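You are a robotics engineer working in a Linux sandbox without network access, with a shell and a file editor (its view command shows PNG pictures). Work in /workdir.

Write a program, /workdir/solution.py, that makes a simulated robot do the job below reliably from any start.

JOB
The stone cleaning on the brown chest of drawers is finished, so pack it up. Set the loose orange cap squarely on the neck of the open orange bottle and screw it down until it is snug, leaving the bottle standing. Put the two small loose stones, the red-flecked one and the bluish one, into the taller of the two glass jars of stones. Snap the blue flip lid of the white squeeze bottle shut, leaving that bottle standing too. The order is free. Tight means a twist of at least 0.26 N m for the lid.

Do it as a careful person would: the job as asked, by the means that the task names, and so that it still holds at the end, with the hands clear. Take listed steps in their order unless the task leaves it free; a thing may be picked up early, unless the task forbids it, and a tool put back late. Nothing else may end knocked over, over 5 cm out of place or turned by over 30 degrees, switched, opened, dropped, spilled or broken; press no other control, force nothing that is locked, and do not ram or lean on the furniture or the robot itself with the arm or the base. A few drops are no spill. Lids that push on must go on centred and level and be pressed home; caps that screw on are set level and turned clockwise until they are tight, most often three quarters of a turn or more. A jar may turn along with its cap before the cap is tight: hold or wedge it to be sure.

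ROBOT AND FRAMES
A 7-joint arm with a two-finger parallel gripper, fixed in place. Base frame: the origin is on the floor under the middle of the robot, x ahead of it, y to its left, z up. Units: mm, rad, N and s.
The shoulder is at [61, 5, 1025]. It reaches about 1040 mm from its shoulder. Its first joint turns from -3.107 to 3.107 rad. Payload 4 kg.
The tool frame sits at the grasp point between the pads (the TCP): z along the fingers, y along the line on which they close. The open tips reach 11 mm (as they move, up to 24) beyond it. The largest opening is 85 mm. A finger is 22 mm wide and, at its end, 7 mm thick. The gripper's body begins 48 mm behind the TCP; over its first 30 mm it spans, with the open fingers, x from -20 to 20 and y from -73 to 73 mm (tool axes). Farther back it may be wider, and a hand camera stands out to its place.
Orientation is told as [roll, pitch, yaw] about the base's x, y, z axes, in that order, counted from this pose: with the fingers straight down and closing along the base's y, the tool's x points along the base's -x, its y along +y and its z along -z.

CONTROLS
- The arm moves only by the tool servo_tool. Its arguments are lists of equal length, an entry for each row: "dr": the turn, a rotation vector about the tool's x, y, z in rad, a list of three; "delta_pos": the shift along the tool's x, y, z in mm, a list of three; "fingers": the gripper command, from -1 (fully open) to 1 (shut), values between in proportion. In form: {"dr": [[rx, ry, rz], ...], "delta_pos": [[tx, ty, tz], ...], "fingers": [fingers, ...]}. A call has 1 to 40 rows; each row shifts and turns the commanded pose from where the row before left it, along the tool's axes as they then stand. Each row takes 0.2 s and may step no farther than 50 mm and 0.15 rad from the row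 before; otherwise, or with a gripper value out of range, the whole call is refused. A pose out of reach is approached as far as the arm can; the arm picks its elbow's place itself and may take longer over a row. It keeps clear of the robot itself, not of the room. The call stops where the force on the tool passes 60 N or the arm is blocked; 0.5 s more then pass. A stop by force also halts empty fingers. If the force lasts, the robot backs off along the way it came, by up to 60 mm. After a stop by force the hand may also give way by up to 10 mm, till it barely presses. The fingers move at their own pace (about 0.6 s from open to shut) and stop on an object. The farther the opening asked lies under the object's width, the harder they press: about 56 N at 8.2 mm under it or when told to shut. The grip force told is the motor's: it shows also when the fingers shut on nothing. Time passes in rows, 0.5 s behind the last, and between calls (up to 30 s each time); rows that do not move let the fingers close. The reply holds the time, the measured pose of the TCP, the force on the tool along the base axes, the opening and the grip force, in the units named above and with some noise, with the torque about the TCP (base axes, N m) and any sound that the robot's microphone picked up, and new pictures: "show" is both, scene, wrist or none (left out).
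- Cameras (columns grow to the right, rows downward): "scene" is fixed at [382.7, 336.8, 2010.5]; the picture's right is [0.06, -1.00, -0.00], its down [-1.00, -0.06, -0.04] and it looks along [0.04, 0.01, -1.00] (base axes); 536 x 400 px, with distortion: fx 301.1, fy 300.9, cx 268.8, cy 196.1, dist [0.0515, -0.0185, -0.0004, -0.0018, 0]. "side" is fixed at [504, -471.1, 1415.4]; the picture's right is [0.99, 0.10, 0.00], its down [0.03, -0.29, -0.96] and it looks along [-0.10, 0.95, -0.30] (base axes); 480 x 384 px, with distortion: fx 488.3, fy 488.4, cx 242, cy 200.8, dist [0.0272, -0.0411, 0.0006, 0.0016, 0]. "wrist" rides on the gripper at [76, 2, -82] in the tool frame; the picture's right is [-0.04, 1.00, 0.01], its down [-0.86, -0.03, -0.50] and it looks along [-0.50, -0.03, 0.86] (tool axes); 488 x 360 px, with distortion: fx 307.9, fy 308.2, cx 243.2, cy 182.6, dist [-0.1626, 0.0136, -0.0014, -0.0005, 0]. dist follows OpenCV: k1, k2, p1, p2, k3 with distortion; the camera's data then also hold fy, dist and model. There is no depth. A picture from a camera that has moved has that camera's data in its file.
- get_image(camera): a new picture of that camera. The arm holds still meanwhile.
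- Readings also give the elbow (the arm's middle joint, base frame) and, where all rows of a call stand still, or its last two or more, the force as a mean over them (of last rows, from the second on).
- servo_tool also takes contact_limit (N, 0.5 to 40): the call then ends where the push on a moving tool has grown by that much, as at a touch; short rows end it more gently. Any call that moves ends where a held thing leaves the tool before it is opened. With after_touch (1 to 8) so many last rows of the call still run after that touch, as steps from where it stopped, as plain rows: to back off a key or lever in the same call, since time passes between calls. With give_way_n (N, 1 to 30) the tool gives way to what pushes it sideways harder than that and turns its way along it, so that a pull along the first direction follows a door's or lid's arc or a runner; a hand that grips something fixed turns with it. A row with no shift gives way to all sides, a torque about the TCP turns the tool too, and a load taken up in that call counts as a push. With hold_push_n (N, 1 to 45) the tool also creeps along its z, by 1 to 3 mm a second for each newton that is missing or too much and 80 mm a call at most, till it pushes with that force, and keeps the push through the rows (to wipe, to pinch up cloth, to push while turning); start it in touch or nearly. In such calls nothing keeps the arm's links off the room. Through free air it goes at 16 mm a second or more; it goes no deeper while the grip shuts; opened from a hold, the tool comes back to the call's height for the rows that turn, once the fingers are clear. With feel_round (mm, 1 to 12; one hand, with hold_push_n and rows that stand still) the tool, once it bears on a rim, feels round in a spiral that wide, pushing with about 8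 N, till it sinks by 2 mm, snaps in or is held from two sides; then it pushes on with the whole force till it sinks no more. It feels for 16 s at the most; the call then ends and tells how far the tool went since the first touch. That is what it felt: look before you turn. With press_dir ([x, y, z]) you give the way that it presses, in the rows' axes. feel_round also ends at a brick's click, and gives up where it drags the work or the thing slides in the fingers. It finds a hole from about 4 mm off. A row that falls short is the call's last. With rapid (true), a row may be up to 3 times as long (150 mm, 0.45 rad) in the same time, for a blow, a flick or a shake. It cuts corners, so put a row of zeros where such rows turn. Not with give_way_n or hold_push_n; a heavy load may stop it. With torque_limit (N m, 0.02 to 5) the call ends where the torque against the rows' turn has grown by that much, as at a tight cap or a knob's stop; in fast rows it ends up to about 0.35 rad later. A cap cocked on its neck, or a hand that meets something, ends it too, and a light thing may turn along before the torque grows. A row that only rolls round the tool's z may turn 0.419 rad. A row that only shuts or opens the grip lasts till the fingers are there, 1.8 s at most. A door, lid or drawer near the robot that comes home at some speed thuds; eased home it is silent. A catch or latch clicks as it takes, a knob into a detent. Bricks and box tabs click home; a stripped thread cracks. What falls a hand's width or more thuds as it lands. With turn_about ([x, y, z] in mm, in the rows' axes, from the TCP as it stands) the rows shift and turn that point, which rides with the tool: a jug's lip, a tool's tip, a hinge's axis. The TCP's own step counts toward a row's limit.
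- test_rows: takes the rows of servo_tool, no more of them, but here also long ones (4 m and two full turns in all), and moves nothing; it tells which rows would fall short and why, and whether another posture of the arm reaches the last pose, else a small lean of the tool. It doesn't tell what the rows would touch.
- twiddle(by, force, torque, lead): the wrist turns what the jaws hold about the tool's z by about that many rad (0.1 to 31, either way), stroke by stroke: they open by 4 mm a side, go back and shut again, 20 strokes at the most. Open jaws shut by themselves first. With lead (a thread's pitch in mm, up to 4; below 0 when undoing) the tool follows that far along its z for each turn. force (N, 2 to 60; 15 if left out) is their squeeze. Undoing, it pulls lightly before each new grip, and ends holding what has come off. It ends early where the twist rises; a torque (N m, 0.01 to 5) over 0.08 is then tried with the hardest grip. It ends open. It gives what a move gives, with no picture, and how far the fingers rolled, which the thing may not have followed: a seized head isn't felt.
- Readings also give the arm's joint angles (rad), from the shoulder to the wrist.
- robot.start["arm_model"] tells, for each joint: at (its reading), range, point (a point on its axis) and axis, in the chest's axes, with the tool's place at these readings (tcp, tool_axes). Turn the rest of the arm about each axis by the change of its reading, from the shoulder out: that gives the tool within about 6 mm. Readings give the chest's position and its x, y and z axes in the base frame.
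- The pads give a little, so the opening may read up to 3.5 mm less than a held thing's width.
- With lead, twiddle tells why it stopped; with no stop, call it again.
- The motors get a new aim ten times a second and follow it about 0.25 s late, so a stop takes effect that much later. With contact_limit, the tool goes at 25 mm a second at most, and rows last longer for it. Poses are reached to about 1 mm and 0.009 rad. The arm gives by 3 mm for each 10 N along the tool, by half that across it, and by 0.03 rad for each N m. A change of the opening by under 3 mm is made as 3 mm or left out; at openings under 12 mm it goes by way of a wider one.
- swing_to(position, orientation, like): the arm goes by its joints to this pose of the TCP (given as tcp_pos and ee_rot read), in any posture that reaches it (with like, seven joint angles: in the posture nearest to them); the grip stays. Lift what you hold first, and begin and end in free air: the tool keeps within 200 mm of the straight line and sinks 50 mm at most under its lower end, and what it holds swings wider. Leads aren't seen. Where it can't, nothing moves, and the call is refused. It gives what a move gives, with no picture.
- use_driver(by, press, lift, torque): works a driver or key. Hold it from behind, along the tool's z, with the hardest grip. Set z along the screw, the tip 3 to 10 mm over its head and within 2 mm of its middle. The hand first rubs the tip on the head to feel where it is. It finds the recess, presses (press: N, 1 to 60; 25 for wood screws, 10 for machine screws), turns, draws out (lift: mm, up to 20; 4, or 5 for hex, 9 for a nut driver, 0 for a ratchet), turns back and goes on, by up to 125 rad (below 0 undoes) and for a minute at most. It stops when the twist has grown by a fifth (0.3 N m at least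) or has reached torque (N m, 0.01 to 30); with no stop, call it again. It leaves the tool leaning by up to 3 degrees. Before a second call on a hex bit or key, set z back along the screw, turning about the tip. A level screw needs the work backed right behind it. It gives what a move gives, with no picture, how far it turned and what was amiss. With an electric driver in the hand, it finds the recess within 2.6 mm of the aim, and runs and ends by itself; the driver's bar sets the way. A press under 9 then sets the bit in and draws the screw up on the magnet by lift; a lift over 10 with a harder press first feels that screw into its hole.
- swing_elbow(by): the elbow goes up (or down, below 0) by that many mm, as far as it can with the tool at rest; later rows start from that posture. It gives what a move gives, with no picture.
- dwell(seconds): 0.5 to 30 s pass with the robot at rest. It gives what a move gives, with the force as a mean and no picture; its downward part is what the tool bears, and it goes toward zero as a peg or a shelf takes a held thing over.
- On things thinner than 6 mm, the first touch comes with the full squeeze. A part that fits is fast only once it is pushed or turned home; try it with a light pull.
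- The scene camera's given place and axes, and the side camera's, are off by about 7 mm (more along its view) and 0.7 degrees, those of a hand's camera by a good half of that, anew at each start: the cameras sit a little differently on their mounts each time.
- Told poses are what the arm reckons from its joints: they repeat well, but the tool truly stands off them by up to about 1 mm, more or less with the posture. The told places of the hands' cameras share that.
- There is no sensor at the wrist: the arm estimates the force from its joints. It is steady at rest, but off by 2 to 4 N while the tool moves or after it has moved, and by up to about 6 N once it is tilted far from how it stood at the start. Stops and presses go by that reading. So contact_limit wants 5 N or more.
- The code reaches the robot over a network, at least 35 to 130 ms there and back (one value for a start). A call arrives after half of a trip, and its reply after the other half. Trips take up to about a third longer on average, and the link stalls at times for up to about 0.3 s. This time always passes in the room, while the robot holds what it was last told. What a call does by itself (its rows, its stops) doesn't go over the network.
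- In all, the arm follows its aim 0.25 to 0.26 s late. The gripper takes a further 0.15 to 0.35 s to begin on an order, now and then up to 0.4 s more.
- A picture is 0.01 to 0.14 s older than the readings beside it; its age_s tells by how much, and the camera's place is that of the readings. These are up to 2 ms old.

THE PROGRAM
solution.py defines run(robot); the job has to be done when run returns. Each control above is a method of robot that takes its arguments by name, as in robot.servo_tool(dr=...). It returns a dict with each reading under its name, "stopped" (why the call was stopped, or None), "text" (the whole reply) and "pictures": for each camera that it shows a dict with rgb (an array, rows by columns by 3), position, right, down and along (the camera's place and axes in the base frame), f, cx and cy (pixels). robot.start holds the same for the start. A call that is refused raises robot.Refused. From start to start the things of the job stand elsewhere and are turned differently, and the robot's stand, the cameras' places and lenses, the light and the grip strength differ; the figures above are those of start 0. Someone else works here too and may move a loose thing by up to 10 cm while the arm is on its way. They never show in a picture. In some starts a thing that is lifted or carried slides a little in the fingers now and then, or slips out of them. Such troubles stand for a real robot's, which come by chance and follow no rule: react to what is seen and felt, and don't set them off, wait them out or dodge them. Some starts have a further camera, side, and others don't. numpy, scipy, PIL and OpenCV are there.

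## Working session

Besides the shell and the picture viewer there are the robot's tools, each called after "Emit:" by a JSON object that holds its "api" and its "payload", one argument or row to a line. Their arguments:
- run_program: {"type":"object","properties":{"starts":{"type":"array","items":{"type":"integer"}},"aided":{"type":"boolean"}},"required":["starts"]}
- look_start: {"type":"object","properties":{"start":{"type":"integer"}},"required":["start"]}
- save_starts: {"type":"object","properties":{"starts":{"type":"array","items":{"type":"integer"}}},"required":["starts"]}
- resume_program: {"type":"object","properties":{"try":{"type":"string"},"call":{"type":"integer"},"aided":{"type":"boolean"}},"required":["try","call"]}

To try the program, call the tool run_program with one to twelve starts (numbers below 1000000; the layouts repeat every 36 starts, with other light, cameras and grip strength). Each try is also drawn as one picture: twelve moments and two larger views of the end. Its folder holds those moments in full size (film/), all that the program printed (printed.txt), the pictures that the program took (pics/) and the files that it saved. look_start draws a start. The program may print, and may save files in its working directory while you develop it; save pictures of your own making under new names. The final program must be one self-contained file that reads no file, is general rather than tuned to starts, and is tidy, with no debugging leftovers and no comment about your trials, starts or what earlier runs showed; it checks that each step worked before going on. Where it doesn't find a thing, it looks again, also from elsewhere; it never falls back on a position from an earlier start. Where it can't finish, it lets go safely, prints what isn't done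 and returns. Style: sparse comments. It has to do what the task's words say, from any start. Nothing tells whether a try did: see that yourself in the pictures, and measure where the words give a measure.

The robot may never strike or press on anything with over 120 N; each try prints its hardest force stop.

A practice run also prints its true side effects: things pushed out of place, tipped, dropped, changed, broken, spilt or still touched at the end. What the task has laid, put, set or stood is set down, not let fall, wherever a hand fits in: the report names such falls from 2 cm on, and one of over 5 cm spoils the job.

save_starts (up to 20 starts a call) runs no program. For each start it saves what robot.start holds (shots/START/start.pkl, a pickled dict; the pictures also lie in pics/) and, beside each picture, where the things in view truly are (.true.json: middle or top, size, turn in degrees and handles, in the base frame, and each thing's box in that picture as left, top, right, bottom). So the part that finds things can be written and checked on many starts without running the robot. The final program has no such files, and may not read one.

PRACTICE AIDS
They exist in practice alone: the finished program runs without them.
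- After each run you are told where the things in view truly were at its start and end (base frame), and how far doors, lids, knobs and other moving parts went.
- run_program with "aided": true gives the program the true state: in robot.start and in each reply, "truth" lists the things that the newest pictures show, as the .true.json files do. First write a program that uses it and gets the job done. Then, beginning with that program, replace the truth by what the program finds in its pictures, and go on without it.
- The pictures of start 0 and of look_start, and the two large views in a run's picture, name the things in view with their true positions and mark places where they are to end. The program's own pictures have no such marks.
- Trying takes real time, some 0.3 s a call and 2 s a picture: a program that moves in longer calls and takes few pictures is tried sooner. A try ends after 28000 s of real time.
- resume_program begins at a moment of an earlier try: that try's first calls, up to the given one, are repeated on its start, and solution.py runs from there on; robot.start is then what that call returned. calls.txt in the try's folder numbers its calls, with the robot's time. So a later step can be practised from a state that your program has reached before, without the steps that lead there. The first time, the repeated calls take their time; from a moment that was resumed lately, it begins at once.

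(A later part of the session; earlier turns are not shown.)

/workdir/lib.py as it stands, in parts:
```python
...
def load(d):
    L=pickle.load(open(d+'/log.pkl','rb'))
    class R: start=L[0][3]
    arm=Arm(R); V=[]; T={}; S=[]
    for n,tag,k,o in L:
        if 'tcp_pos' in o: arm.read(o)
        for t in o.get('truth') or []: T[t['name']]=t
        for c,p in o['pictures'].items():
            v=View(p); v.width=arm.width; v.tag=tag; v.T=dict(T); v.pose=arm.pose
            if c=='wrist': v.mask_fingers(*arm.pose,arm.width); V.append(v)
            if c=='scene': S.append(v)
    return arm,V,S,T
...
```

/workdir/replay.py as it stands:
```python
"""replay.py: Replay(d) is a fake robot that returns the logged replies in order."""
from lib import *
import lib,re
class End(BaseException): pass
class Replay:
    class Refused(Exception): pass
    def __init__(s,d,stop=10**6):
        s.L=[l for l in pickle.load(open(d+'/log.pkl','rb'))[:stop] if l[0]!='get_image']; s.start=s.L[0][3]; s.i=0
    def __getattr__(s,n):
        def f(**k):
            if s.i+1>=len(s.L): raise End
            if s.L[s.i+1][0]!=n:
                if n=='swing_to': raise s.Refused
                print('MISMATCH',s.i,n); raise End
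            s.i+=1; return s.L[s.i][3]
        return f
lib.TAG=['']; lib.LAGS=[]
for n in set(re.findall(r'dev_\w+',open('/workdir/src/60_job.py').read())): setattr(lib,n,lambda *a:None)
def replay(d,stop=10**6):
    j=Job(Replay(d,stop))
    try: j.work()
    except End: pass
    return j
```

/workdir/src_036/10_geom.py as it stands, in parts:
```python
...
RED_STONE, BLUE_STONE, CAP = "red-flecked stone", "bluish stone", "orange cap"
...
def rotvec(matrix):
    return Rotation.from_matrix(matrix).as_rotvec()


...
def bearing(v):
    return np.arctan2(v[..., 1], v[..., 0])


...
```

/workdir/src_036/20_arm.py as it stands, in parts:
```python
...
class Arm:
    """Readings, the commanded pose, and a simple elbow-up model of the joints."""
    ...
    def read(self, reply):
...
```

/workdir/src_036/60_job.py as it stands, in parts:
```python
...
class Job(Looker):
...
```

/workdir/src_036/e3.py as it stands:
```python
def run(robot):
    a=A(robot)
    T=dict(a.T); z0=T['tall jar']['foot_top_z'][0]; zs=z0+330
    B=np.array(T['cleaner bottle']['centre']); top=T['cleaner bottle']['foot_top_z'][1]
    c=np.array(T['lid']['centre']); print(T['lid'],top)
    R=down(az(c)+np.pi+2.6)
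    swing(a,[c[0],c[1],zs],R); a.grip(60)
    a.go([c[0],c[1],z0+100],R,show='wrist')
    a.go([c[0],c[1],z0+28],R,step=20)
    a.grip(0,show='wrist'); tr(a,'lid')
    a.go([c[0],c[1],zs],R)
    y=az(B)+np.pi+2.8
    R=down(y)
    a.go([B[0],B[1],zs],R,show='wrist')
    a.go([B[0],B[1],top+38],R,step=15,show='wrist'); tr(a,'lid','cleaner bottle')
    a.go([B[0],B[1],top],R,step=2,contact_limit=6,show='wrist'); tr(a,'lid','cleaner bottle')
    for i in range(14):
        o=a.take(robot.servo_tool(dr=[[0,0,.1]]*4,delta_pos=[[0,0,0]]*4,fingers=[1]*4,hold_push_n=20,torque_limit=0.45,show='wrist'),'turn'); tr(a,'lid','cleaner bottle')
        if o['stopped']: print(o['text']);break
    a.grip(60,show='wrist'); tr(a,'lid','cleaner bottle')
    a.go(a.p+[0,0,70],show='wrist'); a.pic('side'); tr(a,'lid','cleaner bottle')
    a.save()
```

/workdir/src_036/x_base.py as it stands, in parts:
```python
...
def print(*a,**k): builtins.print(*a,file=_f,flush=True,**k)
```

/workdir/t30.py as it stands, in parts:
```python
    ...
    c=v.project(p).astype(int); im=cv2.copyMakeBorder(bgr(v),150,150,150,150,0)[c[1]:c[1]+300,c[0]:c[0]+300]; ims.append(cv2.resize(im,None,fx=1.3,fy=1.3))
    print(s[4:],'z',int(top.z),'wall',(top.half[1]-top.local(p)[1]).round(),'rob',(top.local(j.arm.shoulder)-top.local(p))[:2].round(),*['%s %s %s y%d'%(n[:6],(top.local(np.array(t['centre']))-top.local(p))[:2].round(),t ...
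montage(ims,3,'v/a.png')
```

```bash
cd /workdir && cat > t88.py <<'E'
from lib import *
np.set_printoptions(precision=1)
for d in sys.argv[1:]:
    L=pickle.load(open('runs/'+d+'/log.pkl','rb'))
    class R: start=L[0][3]
    arm=Arm(R); out=[]
    for i,(n,t,k,o) in enumerate(L):
        if 'tcp_pos' in o: arm.read(o)
        T={x['name']:x for x in o.get('truth') or []}
        if t==CAP and 'lid' in T and T['lid']['centre'][2]>T.get('cleaner bottle',{'centre':[0,0,1e9]})['centre'][2]+80:
            c=np.array(T['lid']['centre']); l=(c-arm.position)@arm.axes
            if l[2]<130: out.append('%d %s %s y%d'%(i,c[:2].astype(int),l.round().astype(int),np.degrees(bearing(arm.axes[:,0]))))
    print(d); print('; '.join(out).replace('  ',' '))
E
python3 t88.py 037_start26 037_start29; ls runs/036_start29/pics | grep wrist.png | cut -d_ -f1 | tr '\n' ' '; echo; ls runs/036_start26/pics | grep wrist.png | cut -d_ -f1 | tr '\n' ' '; cat mont.py
```

```text
037_start26
62 [342 38] [-5 0 23] y-100; 63 [329 187] [-5 0 23] y-164; 64 [329 186] [-5 0 22] y-164; 65 [329 186] [-5 -1 23] y-164; 66 [329 186] [-5 0 23] y-164; 67 [348 192] [-4 0 23] y-164; 68 [348 192] [-4 0 23] y-164; 69 [368 197] [-5 0 22] y-164; 70 [368 197] [-5 0 22] y-164; 71 [381 200] [-4 0 22] y-164; 72 [381 200] [-5 0 23] y-164; 73 [329 188] [-4 0 23] y-165; 74 [395 -82] [-5 0 23] y-72; 75 [ 422 -173] [-4 -1 23] y-153; 76 [ 422 -173] [-5 0 23] y-153; 77 [ 422 -173] [-5 -1 23] y-153; 78 [416 -97] [-5 0 23] y-155; 79 [416 -97] [-5 0 23] y-154; 80 [428 184] [-5 0 23] y-86; 81 [428 184] [-4 0 22] y-86; 82 [428 184] [-5 0 23] y-86; 83 [391 258] [-4 0 23] y129; 84 [386 272] [-4 0 23] y161; 85 [386 272] [-5 0 22] y162; 86 [386 272] [-5 0 23] y162; 87 [352 395] [-4 0 22] y140; 88 [352 394] [-4 0 23] y140; 89 [439 487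] [-4 0 22] y48; 90 [439 487] [-4 0 22] y48; 91 [433 370] [-4 0 22] y25; 92 [433 369] [-4 0 23] y25; 93 [432 369] [-5 0 22] y25; 94 [436 275] [-4 0 23] y-18; 95 [436 275] [-4 0 22] y-18; 96 [467 171] [-5 0 23] y-63; 97 [468 171] [-5 -1 23] y-62; 98 [468 171] [-5 -1 23] y-62; 99 [489 38] [-4 0 23] y-62; 100 [489 38] [-5 0 23] y-62; 101 [ 480 -118] [-4 0 23] y-63; 102 [ 480 -118] [-4 -1 23] y-63; 103 [385 252] [-5 0 23] y-53; 158 [370 263] [-6 -1 22] y-54; 159 [339 198] [-5 1 22] y133; 160 [330 187] [-5 0 21] y-165; 161 [330 187] [-5 0 21] y-164; 162 [330 187] [-6 0 22] y-165; 163 [330 187] [-5 0 21] y-165; 164 [330 187] [-5 0 21] y-165; 165 [349 191] [-5 0 22] y-165; 166 [349 192] [-5 1 22] y-165; 167 [369 197] [-6 -1 22] y-165; 168 [368 197] [-5 0 22] y-165; 169 [330 186] [-5 0 22] y-164; 170 [328 193] [-5 0 21] y-164; 171 [329 192] [-5 0 21] y-164; 172 [328 192] [-5 0 22] y-164; 173 [329 192] [-6 0 21] y-164; 174 [331 187] [-5 0 22] y-165; 175 [331 187] [-5 0 21] y-165; 176 [331 187] [-5 0 21] y-165; 177 [331 187] [-5 0 21] y-165; 178 [331 187] [-5 0 21] y-165; 179 [331 187] [-5 0 21] y-165; 180 [331 187] [-5 0 21] y-165; 181 [331 187] [-6 0 22] y177; 182 [330 187] [-5 0 22] y177; 183 [330 188] [-6 0 23] y172; 184 [330 188] [ -5  0 103] y172; 185 [330 188] [ -5  0 103] y172; 186 [330 188] [-8 -1 22] y172; 187 [330 189] [-7 0 22] y172; 188 [330 188] [-7 0 22] y172; 189 [331 189] [-8 0 22] y154; 190 [330 189] [-7 0 23] y154; 191 [330 188] [-9 -1 23] y148; 192 [330 188] [ -9 -1 103] y148; 193 [330 188] [ -9 -1 103] y148; 194 [330 188] [-9 -1 23] y148; 195 [330 189] [-9 0 24] y148; 196 [330 189] [-8 0 24] y148; 197 [330 189] [-8 0 23] y131; 198 [330 189] [-9 0 23] y131; 199 [330 188] [-10 -1 24] y126; 200 [330 188] [-10  0 104] y126; 201 [330 188] [-10  0 104] y126; 202 [330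 188] [-10 -1 23] y126; 203 [330 188] [-10  0 24] y125; 204 [330 189] [-10  0 24] y125; 205 [330 188] [-10  0 24] y125; 206 [330 188] [-10  0 24] y125; 207 [330 188] [-10  0 24] y109; 208 [330 188] [-10  0 24] y109; 209 [330 188] [-11  0 25] y102; 210 [330 188] [-11  0 105] y102; 211 [330 188] [-11  0 104] y102; 212 [330 188] [-11 -2 25] y102; 213 [331 189] [-10  0 26] y102; 214 [331 189] [-11  0 26] y102; 215 [330 188] [-12 -2 26] y102; 216 [330 188] [-9 -2 23] y102; 217 [330 188] [-6 -2 25] y-164; 218 [330 189] [-7 0 25] y-164; 219 [330 189] [-7 0 25] y-164; 220 [330 190] [-6 0 25] y177; 221 [330 190] [-7 0 24] y177; 222 [330 188] [-8 -2 25] y171; 223 [330 188] [ -8 -2 105] y171; 224 [330 188] [ -8 -2 104] y171; 225 [330 188] [-9 -2 24] y171; 226 [330 189] [-9 0 24] y171; 227 [330 190] [-9 0 24] y171; 228 [330 189] [-9 0 24] y154; 229 [330 190] [-9 0 24] y154; 230 [330 188] [-10 -2 23] y148; 231 [330 188] [-10 -2 104] y148; 232 [330 188] [-10 -2 104] y148; 233 [330 188] [-10 -2 24] y148; 234 [330 190] [-10  0 25] y148; 235 [330 190] [-10  0 25] y148; 236 [330 190] [-10  0 26] y131; 237 [330 190] [-10  0 26] y131; 238 [330 188] [-11 -2 25] y125; 239 [330 188] [-12 -1 105] y125; 240 [330 188] [-12 -1 105] y125; 241 [330 188] [-12 -1 24] y125; 242 [330 189] [-11  0 25] y125; 243 [330 189] [-11  0 25] y125; 244 [330 189] [-11  0 25] y108; 245 [331 189] [-11  0 25] y108; 246 [330 188] [-12 -1 24] y102; 247 [330 188] [-11 -1 105] y102; 248 [330 188] [-12 -1 104] y102; 249 [330 188] [-12  0 25] y102; 250 [330 188] [-12  0 25] y102; 251 [330 189] [-12  0 25] y102; 252 [330 188] [-13 -1 25] y102; 253 [330 188] [-10 -1 21] y102; 254 [330 188] [-7 -3 24] y-165; 255 [330 191] [-8 0 23] y-165; 256 [330 191] [-8 0 23] y-165; 257 [330 190] [-7 0 23] y177; 258 [330 191] [-8 0 23] y177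; 259 [330 188] [-8 -3 22] y171; 260 [330 188] [ -8 -2 103] y171; 261 [330 188] [ -8 -3 102] y171; 262 [330 188] [-9 -3 22] y171; 263 [330 191] [-8 0 23] y171; 264 [330 190] [-8 0 23] y171; 265 [331 191] [-9 0 23] y154; 266 [330 191] [-8 0 23] y154; 267 [330 189] [-9 -2 22] y148; 268 [330 189] [ -9 -1 103] y148; 269 [330 189] [ -9 -1 102] y148; 270 [330 189] [-10 -4 21] y148; 271 [331 192] [-9 0 22] y148; 272 [331 192] [-9 0 22] y148; 273 [331 191] [-9 0 22] y131; 274 [331 191] [-10  0 22] y131; 275 [330 189] [-10 -2 21] y125; 276 [330 189] [-10 -2 101] y125; 277 [330 189] [-10 -2 100] y125; 278 [330 189] [-11 -2 20] y125; 279 [332 191] [-10  1 21] y125; 280 [332 190] [-11  0 21] y125; 281 [331 190] [-10  0 21] y108; 282 [331 190] [-10  0 21] y108; 283 [330 189] [-12 -1 21] y102; 284 [330 189] [-12 -1 101] y102; 285 [330 189] [-12 -1 101] y102; 286 [330 189] [-12 -1 21] y102; 287 [331 189] [-12  1 21] y102; 288 [331 189] [-12  1 21] y102; 289 [330 189] [-12  0 21] y102; 290 [330 189] [-11 -1 20] y102; 291 [330 189] [-7 -5 24] y-165; 292 [330 193] [-7 0 23] y-165; 293 [330 193] [-7 0 23] y-165; 294 [330 194] [-7 0 23] y-165; 295 [331 193] [-7 0 23] y177; 296 [330 194] [-7 0 23] y177; 297 [330 189] [-8 -4 22] y171; 298 [330 189] [ -9 -5 103] y171; 299 [330 189] [ -9 -5 102] y171; 300 [330 189] [-8 -4 23] y171; 301 [331 192] [-8 0 23] y171; 302 [331 192] [-8 0 24] y171; 303 [331 192] [-8 0 23] y171; 304 [331 192] [-8 0 24] y154; 305 [331 192] [-8 0 24] y154; 306 [330 189] [-9 -3 23] y148; 307 [330 189] [ -8 -3 103] y148; 308 [330 189] [ -9 -3 103] y148; 309 [330 189] [-11 -4 21] y148; 310 [331 193] [-9 0 23] y148; 311 [331 193] [-9 0 23] y148; 312 [330 193] [-9 0 22] y131; 313 [330 193] [-9 -1 22] y131; 314 [329 193] [-8 -1 22] y125; 315 [329 193] [ -8 -1 103] y125; 316 [329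 193] [ -8 -1 103] y125; 317 [329 193] [-10 -4 21] y125; 318 [331 196] [-9 0 22] y125; 319 [331 196] [-10  1 22] y125; 320 [330 197] [-9 0 22] y108; 321 [330 196] [-10  0 22] y108; 322 [329 198] [-7 -1 23] y102; 323 [329 198] [ -7 -1 103] y102; 324 [329 198] [ -7  0 104] y102; 325 [329 198] [-11  1 20] y102; 326 [329 198] [-11  0 20] y102; 327 [329 199] [-11  0 21] y102; 328 [333 200] [-11  1 20] y148; 329 [333 200] [-11  0 21] y148; 330 [333 200] [-11  0 21] y147; 331 [334 200] [-11  2 19] y142; 332 [334 200] [-12  1 100] y142; 333 [334 200] [-11  1 100] y142; 334 [334 200] [-10 -4 20] y142; 335 [335 203] [-10  0 21] y142; 336 [335 203] [-10  0 21] y142; 337 [335 203] [-10  0 21] y142; 338 [335 202] [-10  0 21] y142; 339 [334 203] [-10  0 21] y142; 340 [334 204] [-9 0 21] y142; 341 [334 203] [-9 1 21] y143; 342 [333 201] [-9 0 21] y143; 343 [333 200] [-9 -1 21] y143; 344 [334 200] [-9 0 21] y143; 345 [334 200] [-9 0 21] y143; 346 [331 198] [-9 0 21] y127; 347 [333 204] [-9 0 21] y120; 348 [333 204] [-9 0 21] y119; 349 [330 201] [-9 -5 21] y113; 350 [330 201] [ -9 -5 101] y113; 351 [330 201] [ -9 -4 101] y113; 352 [330 201] [-11 -4 19] y113; 353 [333 204] [-10  0 21] y113; 354 [333 204] [-10  0 21] y113; 355 [336 205] [-10  0 20] y139; 356 [336 205] [-10  0 21] y139; 357 [335 205] [-10  0 21] y139; 358 [333 203] [-9 -3 20] y133; 359 [333 203] [-10 -3 100] y133; 360 [333 203] [-10 -3 100] y133; 361 [333 203] [-10 -4 20] y133; 362 [335 206] [-9 0 21] y133; 363 [335 206] [-9 0 21] y133; 364 [335 206] [-9 -1 21] y133; 365 [335 205] [-9 -1 21] y133; 366 [335 207] [-9 0 21] y133; 367 [336 206] [-9 0 21] y133; 368 [334 205] [-9 0 21] y133; 369 [333 203] [-9 -1 20] y133; 370 [333 203] [-9 0 21] y134; 371 [333 203] [-9 0 21] y134; 372 [332 203] [-9 0 21] y117; 373 [334 207] [-9 0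 21] y110; 374 [334 207] [-9 0 21] y110; 375 [331 206] [-8 -4 22] y104; 376 [331 206] [ -8 -4 101] y104; 377 [331 206] [ -8 -4 101] y104; 378 [331 206] [-12 -5 18] y104; 379 [335 208] [-12  0 19] y104; 380 [335 209] [-11  0 19] y104; 381 [338 209] [-11  0 19] y127; 382 [338 209] [-11  0 20] y127; 383 [338 209] [-11  0 20] y127; 384 [337 207] [-11 -1 18] y121; 385 [337 207] [-12 -1 98] y121; 386 [337 207] [-12 -1 98] y121; 387 [337 207] [-10 -5 19] y121; 388 [340 210] [-10  0 20] y121; 389 [340 210] [-10  0 20] y121; 390 [337 207] [-10 -5 19] y122; 391 [337 207] [-10 -5 19] y122; 392 [337 207] [-4 -6 24] y-165; 393 [335 213] [-4 0 25] y-166; 394 [335 213] [-4 0 25] y-166; 395 [336 212] [-4 -1 24] y-166; 396 [336 213] [-4 0 24] y-166; 397 [335 213] [-4 0 25] y-166; 398 [336 212] [-4 0 25] y-166; 399 [336 213] [-4 0 24] y-166; 400 [335 211] [-3 0 25] y-166; 401 [336 209] [-3 0 25] y-165; 402 [337 208] [-4 0 24] y-165; 403 [337 207] [-3 0 25] y-165; 404 [337 207] [-3 0 24] y-165; 405 [335 209] [-4 0 24] y179; 406 [334 215] [-4 0 25] y171; 407 [334 214] [-4 0 25] y171; 408 [333 211] [-2 -4 25] y165; 409 [333 211] [ -3 -5 104] y165; 410 [333 211] [ -3 -4 104] y165; 411 [333 211] [-7 -6 21] y165; 412 [334 216] [-7 0 22] y165; 413 [333 217] [-6 0 22] y165; 414 [335 217] [-7 0 22] y-175; 415 [335 217] [-7 0 22] y-175; 416 [335 217] [-7 0 22] y-175; 417 [335 214] [-7 -3 21] y178; 418 [335 214] [ -7 -3 101] y179; 419 [335 214] [ -7 -2 101] y179; 420 [335 214] [-5 -7 21] y179; 421 [334 220] [-5 0 22] y179; 422 [334 220] [-4 0 22] y179; 423 [334 219] [-4 -1 22] y179; 424 [334 220] [-4 0 22] y179; 425 [334 220] [-4 0 22] y179; 426 [334 219] [-4 -1 22] y179; 427 [334 218] [-4 0 22] y179; 428 [335 217] [-5 0 22] y-179; 429 [335 216] [-4 0 22] y-179; 430 [335 214] [-4 0 22] y-179; 431 [335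 214] [-4 0 22] y-179; 432 [335 214] [-4 0 22] y-179; 433 [333 215] [-4 0 22] y164; 434 [333 222] [-5 0 22] y156; 435 [333 222] [-5 0 22] y156; 436 [332 217] [-3 -5 21] y150; 437 [332 217] [ -3 -5 102] y150; 438 [332 217] [ -4 -5 101] y150; 439 [332 217] [-7 -8 18] y150; 440 [333 224] [-5 0 20] y149; 441 [334 225] [-6 0 19] y150; 442 [334 225] [-6 0 19] y175; 443 [334 225] [-5 0 20] y175; 444 [334 225] [-5 0 20] y175; 445 [335 222] [-5 -3 18] y169; 446 [335 222] [-5 -3 98] y169; 447 [335 222] [-6 -3 97] y169; 448 [335 222] [-2 -7 20] y169; 449 [334 228] [-1 0 21] y169; 450 [335 229] [-1 0 21] y169; 451 [335 222] [-2 -6 20] y169; 452 [335 222] [-4 -6 22] y169; 453 [335 222] [-2 -6 24] y-166; 454 [334 227] [-3 0 25] y-166; 455 [334 227] [-2 0 25] y-166; 456 [334 227] [-2 0 25] y-166; 457 [334 227] [-2 0 25] y-166; 458 [334 226] [-2 0 25] y-166; 459 [334 227] [-2 0 25] y-166; 460 [334 227] [-2 0 25] y-166; 461 [334 226] [-2 0 24] y-165; 462 [335 225] [-3 0 24] y-165; 463 [335 224] [-3 0 24] y-165; 464 [335 222] [-2 0 25] y-165; 465 [335 222] [-2 0 25] y-165; 466 [335 222] [-2 0 24] y-165; 467 [335 222] [-2 0 24] y-165; 468 [334 226] [-2 0 24] y178; 469 [332 230] [-2 0 25] y171; 470 [333 230] [-2 0 25] y171; 471 [332 226] [-1 -4 24] y165; 472 [332 226] [ 0 -4 103] y165; 473 [332 226] [ 0 -4 103] y165; 474 [332 226] [-3 -8 21] y165; 475 [333 233] [-3 0 22] y165; 476 [333 233] [-3 0 21] y165; 477 [333 233] [-2 0 22] y-173; 478 [334 233] [-3 0 22] y-173; 479 [334 233] [-3 0 22] y-173; 480 [336 227] [-3 -6 19] y-179; 481 [336 227] [-3 -7 98] y-178; 482 [336 227] [-4 -6 98] y-179; 483 [336 227] [-2 -8 20] y-179; 484 [334 234] [-1 0 21] y-179; 485 [335 234] [-2 0 21] y-179; 486 [336 228] [-2 -6 20] y-179; 487 [336 228] [-4 -7 22] y-179; 488 [336 228] [-3 -6 23] y-166; 489 [334 234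] [-3 0 24] y-166; 490 [334 234] [-3 0 24] y-166; 491 [334 234] [-3 0 24] y-166; 492 [334 234] [-3 0 24] y-166; 493 [334 234] [-2 0 24] y-166; 494 [334 234] [-3 0 24] y-166; 495 [334 234] [-3 0 24] y-166; 496 [335 232] [-3 0 24] y-165; 497 [335 232] [-3 0 24] y-165; 498 [335 230] [-2 0 24] y-165; 499 [336 229] [-2 0 23] y-165; 500 [336 228] [-2 0 24] y-165; 501 [336 228] [-2 0 24] y-164; 502 [336 228] [-2 0 23] y-164; 503 [334 229] [-3 0 24] y179; 504 [333 236] [-3 0 24] y171; 505 [333 236] [-3 0 24] y171; 506 [332 231] [-1 -5 23] y165; 507 [332 231] [ 0 -6 103] y165; 508 [332 231] [ -1 -6 103] y165; 509 [332 233] [-4 -7 21] y165; 510 [333 240] [-3 1 22] y165; 511 [332 233] [-4 -7 21] y159; 512 [332 233] [-4 -7 21] y159; 513 [332 231] [-41 -8 64] y164; 514 [332 231] [-41 -8 64] y164
037_start29
55 [ 305 -701] [-4 0 21] y5; 56 [ 279 -573] [-3 0 21] y9; 57 [ 279 -573] [-4 0 21] y9; 58 [ 277 -572] [-4 0 21] y7; 59 [ 277 -572] [-4 0 21] y7; 60 [ 277 -572] [-4 0 21] y7; 61 [ 257 -574] [-4 0 21] y7; 62 [ 257 -574] [-4 0 21] y7; 63 [ 237 -577] [-4 0 21] y7; 64 [ 237 -577] [-4 0 21] y7; 65 [ 218 -579] [-3 0 21] y7; 66 [ 218 -579] [-4 0 21] y7; 67 [ 277 -572] [-4 1 21] y7; 68 [ 278 -578] [-4 0 21] y7; 69 [ 278 -577] [-4 -1 21] y7; 70 [ 278 -578] [-4 0 21] y7; 71 [ 278 -578] [-4 0 21] y7; 72 [ 276 -572] [-4 0 21] y7; 73 [ 277 -571] [-4 0 21] y7; 74 [ 277 -571] [-3 0 22] y7; 75 [ 277 -571] [-3 0 22] y7; 76 [ 277 -571] [-3 0 22] y7; 77 [ 277 -571] [-3 0 22] y7; 78 [ 277 -571] [-3 0 22] y7; 79 [ 277 -571] [-3 0 22] y7; 80 [ 277 -571] [-3 -1 22] y-9; 81 [ 277 -572] [-3 0 22] y-10; 82 [ 277 -571] [-4 -1 22] y-15; 83 [ 277 -571] [ -4 -2 102] y-15; 84 [ 277 -571] [ -4 -2 103] y-15; 85 [ 277 -571] [-4 -2 22] y-15; 86 [ 277 -572] [-4 0 22] y-15; 87 [ 277 -571] [-4 -1 22] y-15; 88 [ 277 -571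] [-4 -1 22] y-15; 89 [ 277 -571] [-4 -1 21] y-32; 90 [ 277 -572] [-3 -1 22] y-32; 91 [ 276 -572] [-5 -1 22] y-38; 92 [ 276 -572] [ -4 -2 101] y-38; 93 [ 276 -572] [ -5 -2 102] y-38; 94 [ 276 -572] [-4 -1 21] y-38; 95 [ 276 -572] [-4 -1 22] y-38; 96 [ 276 -572] [-4 -1 22] y-38; 97 [ 276 -572] [-4 -1 22] y-38; 98 [ 276 -572] [-4 -1 22] y-38; 99 [ 276 -572] [-4 -1 21] y-55; 100 [ 276 -572] [-4 -1 21] y-55; 101 [ 276 -572] [-5 -2 21] y-61; 102 [ 276 -572] [ -6 -2 102] y-61; 103 [ 276 -572] [ -6 -2 101] y-61; 104 [ 276 -572] [-5 -3 21] y-61; 105 [ 276 -572] [-5 -2 21] y-61; 106 [ 276 -572] [-5 -2 22] y-61; 107 [ 276 -573] [-5 -2 22] y-61; 108 [ 276 -573] [-5 -2 22] y-61; 109 [ 276 -572] [-5 -2 22] y-61; 110 [ 276 -573] [-5 -2 22] y-78; 111 [ 276 -573] [-5 -1 21] y-78; 112 [ 276 -572] [-7 -2 21] y-84; 113 [ 276 -572] [ -6 -2 102] y-84; 114 [ 276 -572] [ -6 -3 101] y-84; 115 [ 276 -572] [-6 -3 21] y-84; 116 [ 276 -572] [-6 -2 21] y-84; 117 [ 276 -572] [-6 -2 21] y-84; 118 [ 275 -573] [-6 -1 22] y-83; 119 [ 275 -573] [-7 -1 22] y-100; 120 [ 275 -573] [-7 -2 22] y-100; 121 [ 277 -572] [-9 -3 22] y-106; 122 [ 277 -572] [ -9 -3 102] y-106; 123 [ 277 -572] [ -9 -3 102] y-106; 124 [ 277 -572] [-8 -4 22] y-106; 125 [ 276 -572] [-8 -2 22] y-106; 126 [ 276 -572] [-8 -2 22] y-106; 127 [ 275 -572] [-7 -2 21] y-106; 128 [ 276 -572] [-9 -1 22] y-106; 129 [ 276 -572] [-9 -1 22] y-123; 130 [ 275 -572] [-9 -1 22] y-124; 131 [ 277 -572] [-10 -3 22] y-129; 132 [ 277 -572] [ -9 -2 101] y-129; 133 [ 277 -572] [ -9 -2 101] y-129; 134 [ 277 -572] [-10 -3 22] y-129; 135 [ 277 -572] [-10 -2 22] y-129; 136 [ 276 -571] [-10 -1 22] y-129; 137 [ 276 -572] [-10 -1 22] y-129; 138 [ 277 -572] [-10 -1 22] y-146; 139 [ 277 -572] [-10 -1 22] y-146; 140 [ 277 -572] [-12 -2 22] y-152; 141 [ 277 -572] [-11 -2 54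] y-152; 142 [ 277 -572] [-12 -3 54] y-152; 143 [ 277 -572] [-10 -1 24] y-152; 144 [ 277 -572] [-10 -1 24] y-152; 145 [ 277 -572] [-10 -1 24] y-152; 146 [ 277 -572] [-11 -1 25] y-152; 147 [ 277 -572] [-8 -1 22] y-152; 148 [ 277 -572] [-6 1 23] y7; 149 [ 277 -572] [-6 0 23] y7; 150 [ 277 -572] [-6 0 23] y7; 151 [ 277 -572] [-6 0 23] y7; 152 [ 277 -572] [-6 0 23] y7; 153 [ 277 -572] [-5 0 23] y-9; 154 [ 277 -572] [-5 0 23] y-9; 155 [ 277 -572] [-6 0 24] y-14; 156 [ 277 -572] [ -6 -1 104] y-15; 157 [ 277 -572] [ -6  0 104] y-14; 158 [ 277 -572] [-6 0 24] y-14; 159 [ 277 -571] [-6 -1 24] y-14; 160 [ 277 -571] [-6 -1 24] y-14; 161 [ 277 -571] [-6 -1 24] y-14; 162 [ 277 -571] [-7 -1 24] y-32; 163 [ 277 -571] [-6 -1 24] y-32; 164 [ 277 -571] [-8 -1 25] y-38; 165 [ 277 -571] [ -8 -2 104] y-38; 166 [ 277 -571] [ -8 -2 104] y-38; 167 [ 277 -571] [-8 -2 25] y-38; 168 [ 277 -572] [-7 -1 25] y-38; 169 [ 277 -572] [-7 -1 25] y-38; 170 [ 277 -572] [-7 -1 25] y-38; 171 [ 277 -572] [-7 -1 25] y-38; 172 [ 277 -572] [-8 -2 25] y-55; 173 [ 277 -573] [-7 -2 25] y-55; 174 [ 277 -572] [-9 -2 26] y-60; 175 [ 277 -572] [ -8 -2 106] y-60; 176 [ 277 -572] [ -9 -2 106] y-60; 177 [ 277 -572] [-8 -2 26] y-60; 178 [ 277 -572] [-8 -1 26] y-60; 179 [ 277 -572] [-8 -2 26] y-60; 180 [ 276 -572] [-9 -1 25] y-60; 181 [ 277 -572] [-8 -2 26] y-60; 182 [ 276 -572] [-9 -1 25] y-77; 183 [ 276 -572] [-9 -1 25] y-77; 184 [ 277 -572] [-10 -3 26] y-84; 185 [ 277 -572] [-10 -3 106] y-84; 186 [ 277 -572] [-10 -3 106] y-84; 187 [ 277 -572] [-10 -3 25] y-84; 188 [ 276 -572] [-10 -2 26] y-83; 189 [ 276 -572] [-10 -2 26] y-83; 190 [ 276 -572] [-11 -2 26] y-83; 191 [ 276 -572] [-8 -2 22] y-83; 192 [ 276 -572] [-6 0 25] y8; 193 [ 276 -572] [-6 0 25] y8; 194 [ 277 -571] [-6 0 26] y8; 195 [ 277 -571] [-6 0 26] y8; 196 [ 277 -572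] [-5 0 25] y-8; 197 [ 277 -572] [-6 -1 25] y-9; 198 [ 277 -572] [-7 -1 27] y-14; 199 [ 277 -572] [ -7 -1 106] y-14; 200 [ 277 -572] [ -7 -1 106] y-14; 201 [ 277 -572] [-7 -1 26] y-14; 202 [ 276 -572] [-8 -1 26] y-14; 203 [ 276 -572] [-8 0 26] y-14; 204 [ 276 -572] [-8 -1 26] y-14; 205 [ 276 -573] [-8 -1 27] y-31; 206 [ 276 -573] [-8 -1 26] y-32; 207 [ 277 -572] [-9 -3 27] y-37; 208 [ 277 -572] [ -9 -2 108] y-37; 209 [ 277 -572] [ -9 -2 108] y-37; 210 [ 277 -572] [-9 -2 28] y-37; 211 [ 276 -573] [-9 -1 28] y-37; 212 [ 276 -573] [-9 -1 28] y-37; 213 [ 277 -572] [-11 -2 30] y-37; 214 [ 277 -572] [-6 -3 24] y-37; 215 [ 277 -572] [-5 -1 25] y8; 216 [ 277 -572] [-5 0 25] y8; 217 [ 277 -572] [-5 0 25] y8; 218 [ 277 -572] [-5 0 25] y8; 219 [ 277 -572] [-5 0 25] y8; 220 [ 277 -572] [-6 0 26] y-8; 221 [ 277 -573] [-6 0 25] y-8; 222 [ 277 -571] [-8 -3 28] y-14; 223 [ 277 -571] [ -8 -2 106] y-14; 224 [ 277 -571] [ -8 -2 106] y-14; 225 [ 277 -571] [-7 -2 27] y-14; 226 [ 277 -572] [-7 -1 26] y-14; 227 [ 277 -572] [-7 -1 26] y-14; 228 [ 277 -572] [-7 -1 26] y-14; 229 [ 278 -575] [-7 -1 27] y-31; 230 [ 277 -574] [-8 -1 26] y-31; 231 [ 277 -574] [-9 -1 29] y-37; 232 [ 277 -574] [ -8 -1 108] y-37; 233 [ 277 -574] [ -8 -1 108] y-37; 234 [ 277 -574] [-9 -1 27] y-37; 235 [ 277 -574] [-10 -1 27] y-37; 236 [ 277 -574] [-10 -1 27] y-37; 237 [ 277 -574] [-11 -1 28] y-37; 238 [ 277 -574] [-7 -1 23] y-37; 239 [ 277 -574] [-7 0 25] y8; 240 [ 277 -574] [-7 0 24] y8; 241 [ 277 -574] [-7 0 24] y8; 242 [ 277 -574] [-7 0 24] y8; 243 [ 277 -574] [-7 0 24] y8; 244 [ 279 -574] [-7 0 24] y-8; 245 [ 278 -575] [-7 0 25] y-9; 246 [ 279 -574] [-7 -2 27] y-14; 247 [ 279 -574] [ -6 -1 107] y-14; 248 [ 279 -574] [ -6 -1 107] y-14; 249 [ 279 -574] [-7 -3 26] y-14; 250 [ 279 -576] [-6 -1 26] y-14; 251 [ 279 -576] [-6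 -1 26] y-14; 252 [ 279 -574] [-9 -3 28] y-14; 253 [ 279 -574] [-6 -3 25] y-14; 254 [ 279 -574] [-11  1 21] y-149; 255 [ 280 -575] [-11  0 21] y-149; 256 [ 280 -576] [-10 -1 21] y-149; 257 [ 279 -574] [-9 -2 21] y-102; 258 [ 279 -574] [-10 -1 21] y-102; 259 [ 279 -574] [-9 -2 22] y-102; 260 [ 278 -574] [-12  0 23] y-108; 261 [ 278 -574] [-11  0 104] y-108; 262 [ 278 -574] [-11  0 103] y-108; 263 [ 278 -574] [-10 -1 23] y-108; 264 [ 279 -574] [-10 -2 23] y-108; 265 [ 278 -573] [-11 -1 23] y-108; 266 [ 278 -574] [-11 -1 23] y-108; 267 [ 278 -574] [-10 -1 23] y-108; 268 [ 278 -574] [-10 -1 23] y-108; 269 [ 278 -574] [-11 -1 23] y-108; 270 [ 278 -574] [-10 -2 23] y-109; 271 [ 279 -574] [-11 -2 22] y-109; 272 [ 278 -574] [-9 -1 21] y-109; 273 [ 278 -573] [-9 -1 20] y-109; 274 [ 278 -573] [-8 -1 19] y-109; 275 [ 278 -573] [-8 -1 19] y-109; 276 [ 278 -573] [-8 -1 19] y-109; 277 [ 279 -573] [-7 -1 18] y-125; 278 [ 278 -572] [ 2 -1 9] y-132; 279 [ 279 -575] [ 3 -1 8] y-138; 280 [ 280 -575] [ 2 -1 8] y-138; 281 [ 282 -570] [-2 1 7] y-144; 282 [ 282 -570] [-2 1 86] y-143; 283 [ 282 -570] [-2 1 86] y-144; 284 [ 282 -570] [ 2 -1 10] y-144; 285 [ 282 -570] [ 2 -1 10] y-143; 286 [ 282 -570] [ 2 -1 10] y-143; 287 [ 282 -570] [ 1 -1 10] y-143; 288 [ 282 -570] [-8 0 22] y-143; 289 [ 282 -570] [-9 -1 23] y-149; 290 [ 282 -570] [-9 -1 22] y-149; 291 [ 283 -570] [-8 0 22] y-149; 292 [ 282 -571] [-8 -1 22] y-135; 293 [ 283 -571] [-8 -1 22] y-135; 294 [ 282 -570] [-8 -1 21] y-135; 295 [ 282 -571] [-9 -2 23] y-141; 296 [ 282 -571] [ -9 -2 103] y-141; 297 [ 282 -571] [ -9 -2 103] y-141; 298 [ 282 -571] [-9 1 23] y-141; 299 [ 282 -572] [-9 -1 23] y-141; 300 [ 282 -572] [-9 -1 23] y-141; 301 [ 282 -571] [-10  0 24] y-141; 302 [ 282 -571] [-8 0 22] y-141; 303 [ 282 -571] [-6 -2 24] y8; 304 [ 282 -573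] [-7 0 24] y8; 305 [ 282 -572] [-7 -1 24] y8; 306 [ 282 -572] [-7 -1 24] y8; 307 [ 282 -572] [-7 0 23] y9; 308 [ 282 -572] [-7 0 23] y9; 309 [ 282 -572] [-6 -1 24] y9; 310 [ 282 -572] [-6 -1 23] y9; 311 [ 282 -572] [-6 0 23] y10; 312 [ 282 -572] [-6 -1 23] y10; 313 [ 282 -572] [-6 -1 23] y10; 314 [ 282 -571] [-5 -1 21] y10; 315 [ 282 -571] [-5 -1 21] y10; 316 [ 285 -573] [ 1 0 15] y-7; 317 [ 283 -573] [ 1 -1 15] y-13; 318 [ 282 -573] [ 1 0 14] y-13; 319 [ 283 -571] [ 1 -4 16] y-19; 320 [ 283 -571] [ 1 -4 95] y-20; 321 [ 283 -571] [ 1 -3 95] y-19; 322 [ 283 -571] [ 0 -4 14] y-20; 323 [ 282 -574] [ 0 -1 15] y-20; 324 [ 282 -574] [ 0 -1 15] y-20; 325 [ 283 -572] [ 0 -4 16] y-20; 326 [ 283 -572] [-7 -4 23] y-20; 327 [ 283 -572] [-9 2 21] y-149; 328 [ 284 -575] [-9 -1 20] y-149; 329 [ 284 -575] [-9 0 20] y-149; 330 [ 284 -574] [-9 -1 20] y-123; 331 [ 285 -574] [-9 -2 21] y-123; 332 [ 284 -574] [-8 -1 21] y-123; 333 [ 286 -576] [-10 -4 22] y-130; 334 [ 286 -576] [ -9 -3 100] y-130; 335 [ 286 -576] [ -9 -3 100] y-130; 336 [ 286 -576] [-9 0 20] y-130; 337 [ 286 -576] [-9 -1 20] y-130; 338 [ 286 -576] [-9 -1 20] y-130; 339 [ 286 -576] [-9 0 21] y-130; 340 [ 286 -576] [-9 0 21] y-130; 341 [ 286 -576] [-6 -2 25] y8; 342 [ 286 -578] [-6 0 24] y8; 343 [ 286 -578] [-6 0 24] y8; 344 [ 286 -577] [-6 0 24] y9; 345 [ 286 -577] [-6 -1 24] y9; 346 [ 286 -578] [-6 0 24] y9; 347 [ 286 -577] [-6 -1 24] y9; 348 [ 286 -578] [-6 0 24] y9; 349 [ 286 -577] [-6 0 24] y9; 350 [ 286 -577] [-6 0 24] y9; 351 [ 286 -576] [-6 0 24] y9; 352 [ 289 -579] [-5 0 24] y-7; 353 [ 286 -578] [-6 -1 24] y-13; 354 [ 287 -578] [-5 -1 24] y-14; 355 [ 287 -573] [-7 -6 25] y-20; 356 [ 287 -573] [ -8 -7 106] y-20; 357 [ 287 -573] [ -8 -6 105] y-20; 358 [ 287 -573] [-8 -4 23] y-20; 359 [ 286 -576] [-8 0 24] y-20; 360 [ 286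 -577] [-7 -1 24] y-20; 361 [ 286 -577] [-7 0 24] y3; 362 [ 286 -577] [-7 0 24] y2; 363 [ 286 -576] [-8 0 24] y2; 364 [ 286 -573] [-9 -4 26] y-2; 365 [ 286 -573] [ -9 -4 106] y-2; 366 [ 286 -573] [ -9 -4 106] y-2; 367 [ 286 -573] [-9 -2 26] y-2; 368 [ 286 -574] [-9 -1 26] y-2; 369 [ 286 -574] [-9 -1 26] y-2; 370 [ 286 -574] [-9 0 26] y-2; 371 [ 286 -574] [-9 -1 26] y-2; 372 [ 286 -574] [-9 0 26] y-2; 373 [ 286 -574] [-9 0 26] y-2; 374 [ 286 -573] [-9 -1 26] y-1; 375 [ 286 -573] [-9 -1 26] y-1; 376 [ 288 -575] [-8 -1 25] y-18; 377 [ 286 -576] [-8 -1 26] y-25; 378 [ 287 -575] [-8 0 25] y-25; 379 [ 289 -570] [-10 -7 26] y-31; 380 [ 289 -570] [-10 -7 106] y-31; 381 [ 289 -570] [ -9 -7 106] y-31; 382 [ 289 -570] [-10 -5 26] y-31; 383 [ 287 -573] [-10 -1 26] y-31; 384 [ 287 -573] [-10 -1 25] y-31; 385 [ 289 -571] [-10 -4 27] y-31; 386 [ 289 -571] [-7 -4 23] y-31; 387 [ 289 -571] [-11  1 20] y-149; 388 [ 288 -573] [-10  0 22] y-149; 389 [ 289 -574] [-10 -1 22] y-149; 390 [ 289 -573] [-10 -1 21] y-128; 391 [ 289 -573] [-10 -1 21] y-128; 392 [ 289 -574] [-10 -1 21] y-128; 393 [ 289 -574] [-11 -1 22] y-134; 394 [ 289 -574] [-10 -2 103] y-134; 395 [ 289 -574] [-10 -2 102] y-134; 396 [ 289 -574] [-11  2 22] y-134; 397 [ 291 -575] [-12 -1 21] y-134; 398 [ 291 -576] [-11 -1 21] y-134; 399 [ 289 -574] [-12  2 23] y-134; 400 [ 289 -574] [-11  2 20] y-134; 401 [ 289 -574] [-5 -4 25] y8; 402 [ 290 -578] [-5 0 24] y8; 403 [ 290 -578] [-5 0 24] y8; 404 [ 290 -577] [-5 0 25] y8; 405 [ 290 -578] [-5 0 24] y8; 406 [ 290 -577] [-5 -1 25] y9; 407 [ 290 -578] [-5 0 25] y9; 408 [ 290 -577] [-5 0 25] y9; 409 [ 290 -577] [-5 0 25] y9; 410 [ 289 -576] [-6 0 24] y9; 411 [ 289 -575] [-6 0 24] y9; 412 [ 289 -575] [-6 0 24] y9; 413 [ 289 -574] [-6 -1 24] y9; 414 [ 292 -576] [-5 -1 24] y-6; 415 [ 290 -580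] [-5 0 25] y-14; 416 [ 289 -579] [-5 0 24] y-14; 417 [ 292 -575] [-5 -6 25] y-20; 418 [ 292 -575] [ -5 -5 105] y-20; 419 [ 292 -575] [ -5 -5 105] y-20; 420 [ 292 -575] [-6 -6 24] y-20; 421 [ 290 -580] [-6 -1 23] y-19; 422 [ 289 -580] [-8 -1 23] y-20; 423 [ 289 -580] [-7 0 23] y6; 424 [ 289 -581] [-7 0 23] y6; 425 [ 289 -581] [-7 0 23] y6; 426 [ 289 -577] [-8 -4 24] y0; 427 [ 289 -577] [ -7 -4 103] y0; 428 [ 289 -577] [ -8 -4 104] y0; 429 [ 289 -577] [-6 -5 24] y0; 430 [ 289 -581] [-6 -1 24] y0; 431 [ 290 -581] [-5 0 25] y0; 432 [ 290 -581] [-5 0 25] y0; 433 [ 290 -581] [-5 0 25] y1; 434 [ 289 -581] [-6 0 24] y1; 435 [ 290 -581] [-6 0 25] y1; 436 [ 294 -583] [-6 0 25] y-15; 437 [ 290 -584] [-5 -1 25] y-22; 438 [ 289 -583] [-6 -1 24] y-22; 439 [ 296 -582] [-2 -5 29] y-28; 440 [ 296 -582] [ -2 -6 109] y-28; 441 [ 296 -582] [ -2 -5 108] y-28; 442 [ 296 -582] [-7 -8 24] y-28; 443 [ 292 -587] [-7 -1 23] y-28; 444 [ 292 -587] [-8 -1 24] y-28; 445 [ 291 -587] [-7 -1 24] y-4; 446 [ 291 -588] [-7 0 23] y-4; 447 [ 291 -588] [-7 0 23] y-4; 448 [ 292 -583] [-8 -6 24] y-9; 449 [ 292 -583] [ -8 -7 103] y-9; 450 [ 292 -583] [ -8 -6 103] y-9; 451 [ 292 -583] [-7 -6 23] y-9; 452 [ 291 -587] [-7 0 22] y-9; 453 [ 291 -587] [-7 0 22] y-9; 454 [ 291 -586] [-7 -1 22] y-9; 455 [ 291 -587] [-7 0 22] y-9; 456 [ 292 -586] [-7 -1 24] y-9; 457 [ 291 -587] [-7 0 22] y-9; 458 [ 292 -587] [-7 0 24] y-9; 459 [ 292 -586] [-8 0 23] y-8; 460 [ 292 -585] [-8 -1 23] y-8; 461 [ 292 -585] [-8 0 23] y-8; 462 [ 293 -584] [-7 -1 23] y-8; 463 [ 292 -583] [-7 -1 23] y-8; 464 [ 292 -583] [-7 0 23] y-8; 465 [ 296 -582] [-7 -1 23] y-26; 466 [ 292 -587] [-7 -1 22] y-32; 467 [ 292 -587] [-7 -1 22] y-32; 468 [ 296 -584] [-6 -7 23] y-38; 469 [ 296 -584] [ -6 -7 103] y-38; 470 [ 296 -584] [ -5 -7 103] y-38; 471 [ 296 -584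] [-7 -8 23] y-38; 472 [ 293 -588] [-7 -2 22] y-38; 473 [ 293 -589] [-7 -1 22] y-38; 474 [ 292 -589] [-7 -1 22] y-17; 475 [ 292 -589] [-7 -1 23] y-17; 476 [ 292 -589] [-7 -1 23] y-17; 477 [ 293 -586] [-8 -4 22] y-23; 478 [ 293 -586] [ -8 -3 102] y-23; 479 [ 293 -586] [ -8 -4 102] y-23; 480 [ 293 -586] [-7 -7 22] y-23; 481 [ 291 -592] [-6 0 22] y-23; 482 [ 292 -592] [-5 -1 23] y-23; 483 [ 291 -591] [-6 -1 22] y-23; 484 [ 292 -591] [-6 -1 22] y-23; 485 [ 292 -591] [-6 -1 22] y-23; 486 [ 292 -591] [-5 -1 22] y-22; 487 [ 292 -591] [-5 -1 22] y-22; 488 [ 292 -590] [-6 -1 23] y-22; 489 [ 293 -588] [-6 -1 23] y-22; 490 [ 293 -588] [-6 -1 23] y-22; 491 [ 293 -587] [-6 -1 23] y-22; 492 [ 293 -587] [-6 -1 23] y-22; 493 [ 293 -586] [-6 -1 23] y-22; 494 [ 293 -587] [-6 -1 22] y-39; 495 [ 292 -592] [-5 -2 22] y-46; 496 [ 291 -593] [-5 -1 22] y-46; 497 [ 294 -589] [-6 -6 21] y-52; 498 [ 294 -589] [ -5 -6 101] y-52; 499 [ 294 -589] [ -6 -6 101] y-52; 500 [ 294 -589] [-7 -6 20] y-52; 501 [ 292 -593] [-6 -1 20] y-52; 502 [ 292 -593] [-6 -2 21] y-52; 503 [ 291 -593] [-5 -1 21] y-27; 504 [ 291 -593] [-5 -1 20] y-27; 505 [ 291 -593] [-5 -1 20] y-26; 506 [ 291 -589] [-6 -5 18] y-32; 507 [ 291 -589] [-6 -5 99] y-32; 508 [ 291 -589] [-6 -5 99] y-32; 509 [ 291 -589] [-5 -7 19] y-32; 510 [ 289 -596] [-4 -1 21] y-32; 511 [ 289 -595] [-4 -1 20] y-32; 512 [ 290 -596] [-3 -1 21] y-32; 513 [ 290 -596] [-3 -1 21] y-32; 514 [ 290 -595] [-3 -1 20] y-32; 515 [ 290 -595] [-3 -1 20] y-32; 516 [ 290 -596] [-3 -1 21] y-32; 517 [ 290 -594] [-4 -1 20] y-32; 518 [ 291 -594] [-3 -1 21] y-32; 519 [ 291 -593] [-4 -1 21] y-31; 520 [ 291 -590] [-4 -1 20] y-31; 521 [ 291 -590] [-4 -1 21] y-31; 522 [ 291 -590] [-4 -1 21] y-32; 523 [ 291 -590] [-4 -1 21] y-32; 524 [ 293 -590] [-3 -1 20] y-49; 525 [ 290 -596] [-3 -2 19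] y-56; 526 [ 290 -596] [-3 -1 19] y-56; 527 [ 293 -592] [-4 -8 18] y-61; 528 [ 293 -592] [-4 -8 98] y-61; 529 [ 293 -592] [-4 -8 98] y-61; 530 [ 293 -592] [-5 -8 17] y-61; 531 [ 289 -597] [-3 -2 18] y-61; 532 [ 293 -593] [-5 -8 18] y-67; 533 [ 293 -593] [-5 -8 18] y-67; 534 [ 293 -593] [-55 -6 75] y-61; 535 [ 293 -593] [-55 -6 75] y-61
< truncated 504 characters >674 676 681 683 685 687 690 692 694 696 698 700 702 705 707 710 712 714 734 736 738 740 744 746 748 750 752 756 758 760 762 764 766 769 771 774 776 780 782 784 786 788 790 793 795 797 799 801 805 807 810 812 817 819 821 823 825 828 830 832 834 836 838 842 847 849 851 853 855 857 859 861 863 866 868 872 874 879 881 883 885 887 889 891 893 895 897 899 904 906 
000 006 010 013 015 021 024 030 032 035 037 040 042 046 049 051 057 059 063 065 068 070 078 087 089 092 100 102 106 111 113 115 118 120 123 126 129 139 142 146 149 151 153 155 157 159 162 165 170 172 175 177 180 182 188 199 201 203 220 228 237 245 259 268 276 290 298 307 320 329 338 352 360 373 382 391 406 433 454 475 497 506 509 511 515 517 519 521 525 527 530 532 536 538 541 543 550 552 555 559 561 563 565 569 571 574 576 580 582 588 596 605 608 614 621 630 632 637 639 642 654 656 659 662 666 669 671 673 675 677 679 681 683 685 687 691 693 697 699 705 708 710 714 716 718 720 723 725 729 731 735 737 739 741 import cv2,numpy as np,sys
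def montage(ims,cols,out,labels=None):
    h=max(i.shape[0] for i in ims);w=max(i.shape[1] for i in ims)
    rows=(len(ims)+cols-1)//cols
    M=np.zeros((rows*h,cols*w,3),np.uint8)
    for k,i in enumerate(ims):
        if i.ndim==2:i=np.dstack([i]*3)
        y,x=k//cols*h,k%cols*w
        M[y:y+i.shape[0],x:x+i.shape[1]]=i
        if labels is not None:
            cv2.putText(M,str(labels[k]),(x+3,y+14),0,0.5,(0,0,0),3);cv2.putText(M,str(labels[k]),(x+3,y+14),0,0.5,(0,255,255),1)
    cv2.imwrite(out,M)
if __name__=='__main__':
    out,cols,sc=sys.argv[1],int(sys.argv[2]),float(sys.argv[3])
    fs=sys.argv[4:]
    montage([cv2.resize(cv2.imread(f),None,fx=sc,fy=sc,interpolation=cv2.INTER_CUBIC if sc>1 else cv2.INTER_AREA) for f in fs],cols,out,[f.replace('/pics','')[-22:-4] for f in fs])
```

```bash
cd /workdir && cat > t89.py <<'E'
from replay import *
lib.print=lambda *a:None
o=lib.Job.bottle_yaw; out=[]
of=lib.fit_bottle; J=[]
def fb(v,top,m,y,s=np.zeros((1,3))):
    r=of(v,top,m,y,s)
    if J:
        j=J[0]; a=j.arm; T={t['name']:t for t in a.reply['truth']}
        out.append('%s %s %s'%(((a.aim[0]-a.position)@a.axes).round(1),(1000*rotvec(a.axes.T@a.aim[1])).round().astype(int),(m[:2]+r[1][:2]-T['cleaner bottle']['centre'][:2]).round(1)))
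    return r
lib.fit_bottle=fb
def f(s,*a):
    J.append(s); r=o(s,*a); J.clear(); return r
lib.Job.bottle_yaw=f
lib.Job.pack_stone=lambda s,n:(_ for _ in ()).throw(End)
replay('runs/'+sys.argv[1]); print('\n'.join(out[::3]))
E
(python3 t89.py 037_start26 > o0.txt & python3 t89.py 037_start29 > o1.txt; wait); cat o0.txt; echo; cat o1.txt
```

```text
[ 0.4 -0.5 -0.4] [0 0 5] [-0.5  0.4]
[-0.8 -0.7 -0.9] [-3 -2 -2] [1.  0.4]
[-0.9 -1.6 -1.5] [-2 -3 -3] [-0.5  0.4]
[-0.6 -1.6 -2. ] [ 4 -5 -2] [-0.5  0.9]
[ 0.  -3.9 -1.7] [ 3 -5 -5] [ 1.  -0.6]
[-2.6 -1.  -3.8] [ 1 -2 -9] [-1.  -0.6]
[-1.4 -4.6 -3.5] [  3  -2 -10] [-0.5  0.4]
[ 1.4 -5.3 -1.6] [  7  -5 -12] [-0.5 -0.1]
[ 2.3 -6.1 -1.6] [ 12  -2 -15] [ 0.5 -0.6]
[ 2.9 -7.5 -1.2] [  9   2 -12] [-1.   0.9]

[-0.1 -0.8  0.8] [-4  3 -2] [-1.7 -0.7]
[-0.8 -2.3 -0.9] [ 0  5 -2] [-0.7  0.3]
[-0.4 -0.3  0.2] [0 0 0] [-1.7  0.3]
[ 0.2 -1.3 -0. ] [-3 -8  5] [-1.7  0.3]
[ 0.2 -1.4  0.9] [-5 -8  6] [-1.7  0.3]
[ 0.8 -1.8  1.5] [-3 -4 13] [-2.2 -0.7]
[-0.4  0.1 -0.5] [-13  -2   9] [-0.7  0.8]
[-1.1 -4.2  0.4] [-7 -2 11] [-1.2 -0.2]
[-2.9  0.6 -2.9] [-14  -2   4] [-0.2  0.8]
[ 0.4 -7.6 -2. ] [-6 -7 14] [-2.7 -0.2]
[ 1.6 -7.8 -1.3] [ -8 -11  14] [-1.2 -0.7]
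[-0.2 -8.1 -4. ] [-16  -9  15] [-2.7  0.8]
```

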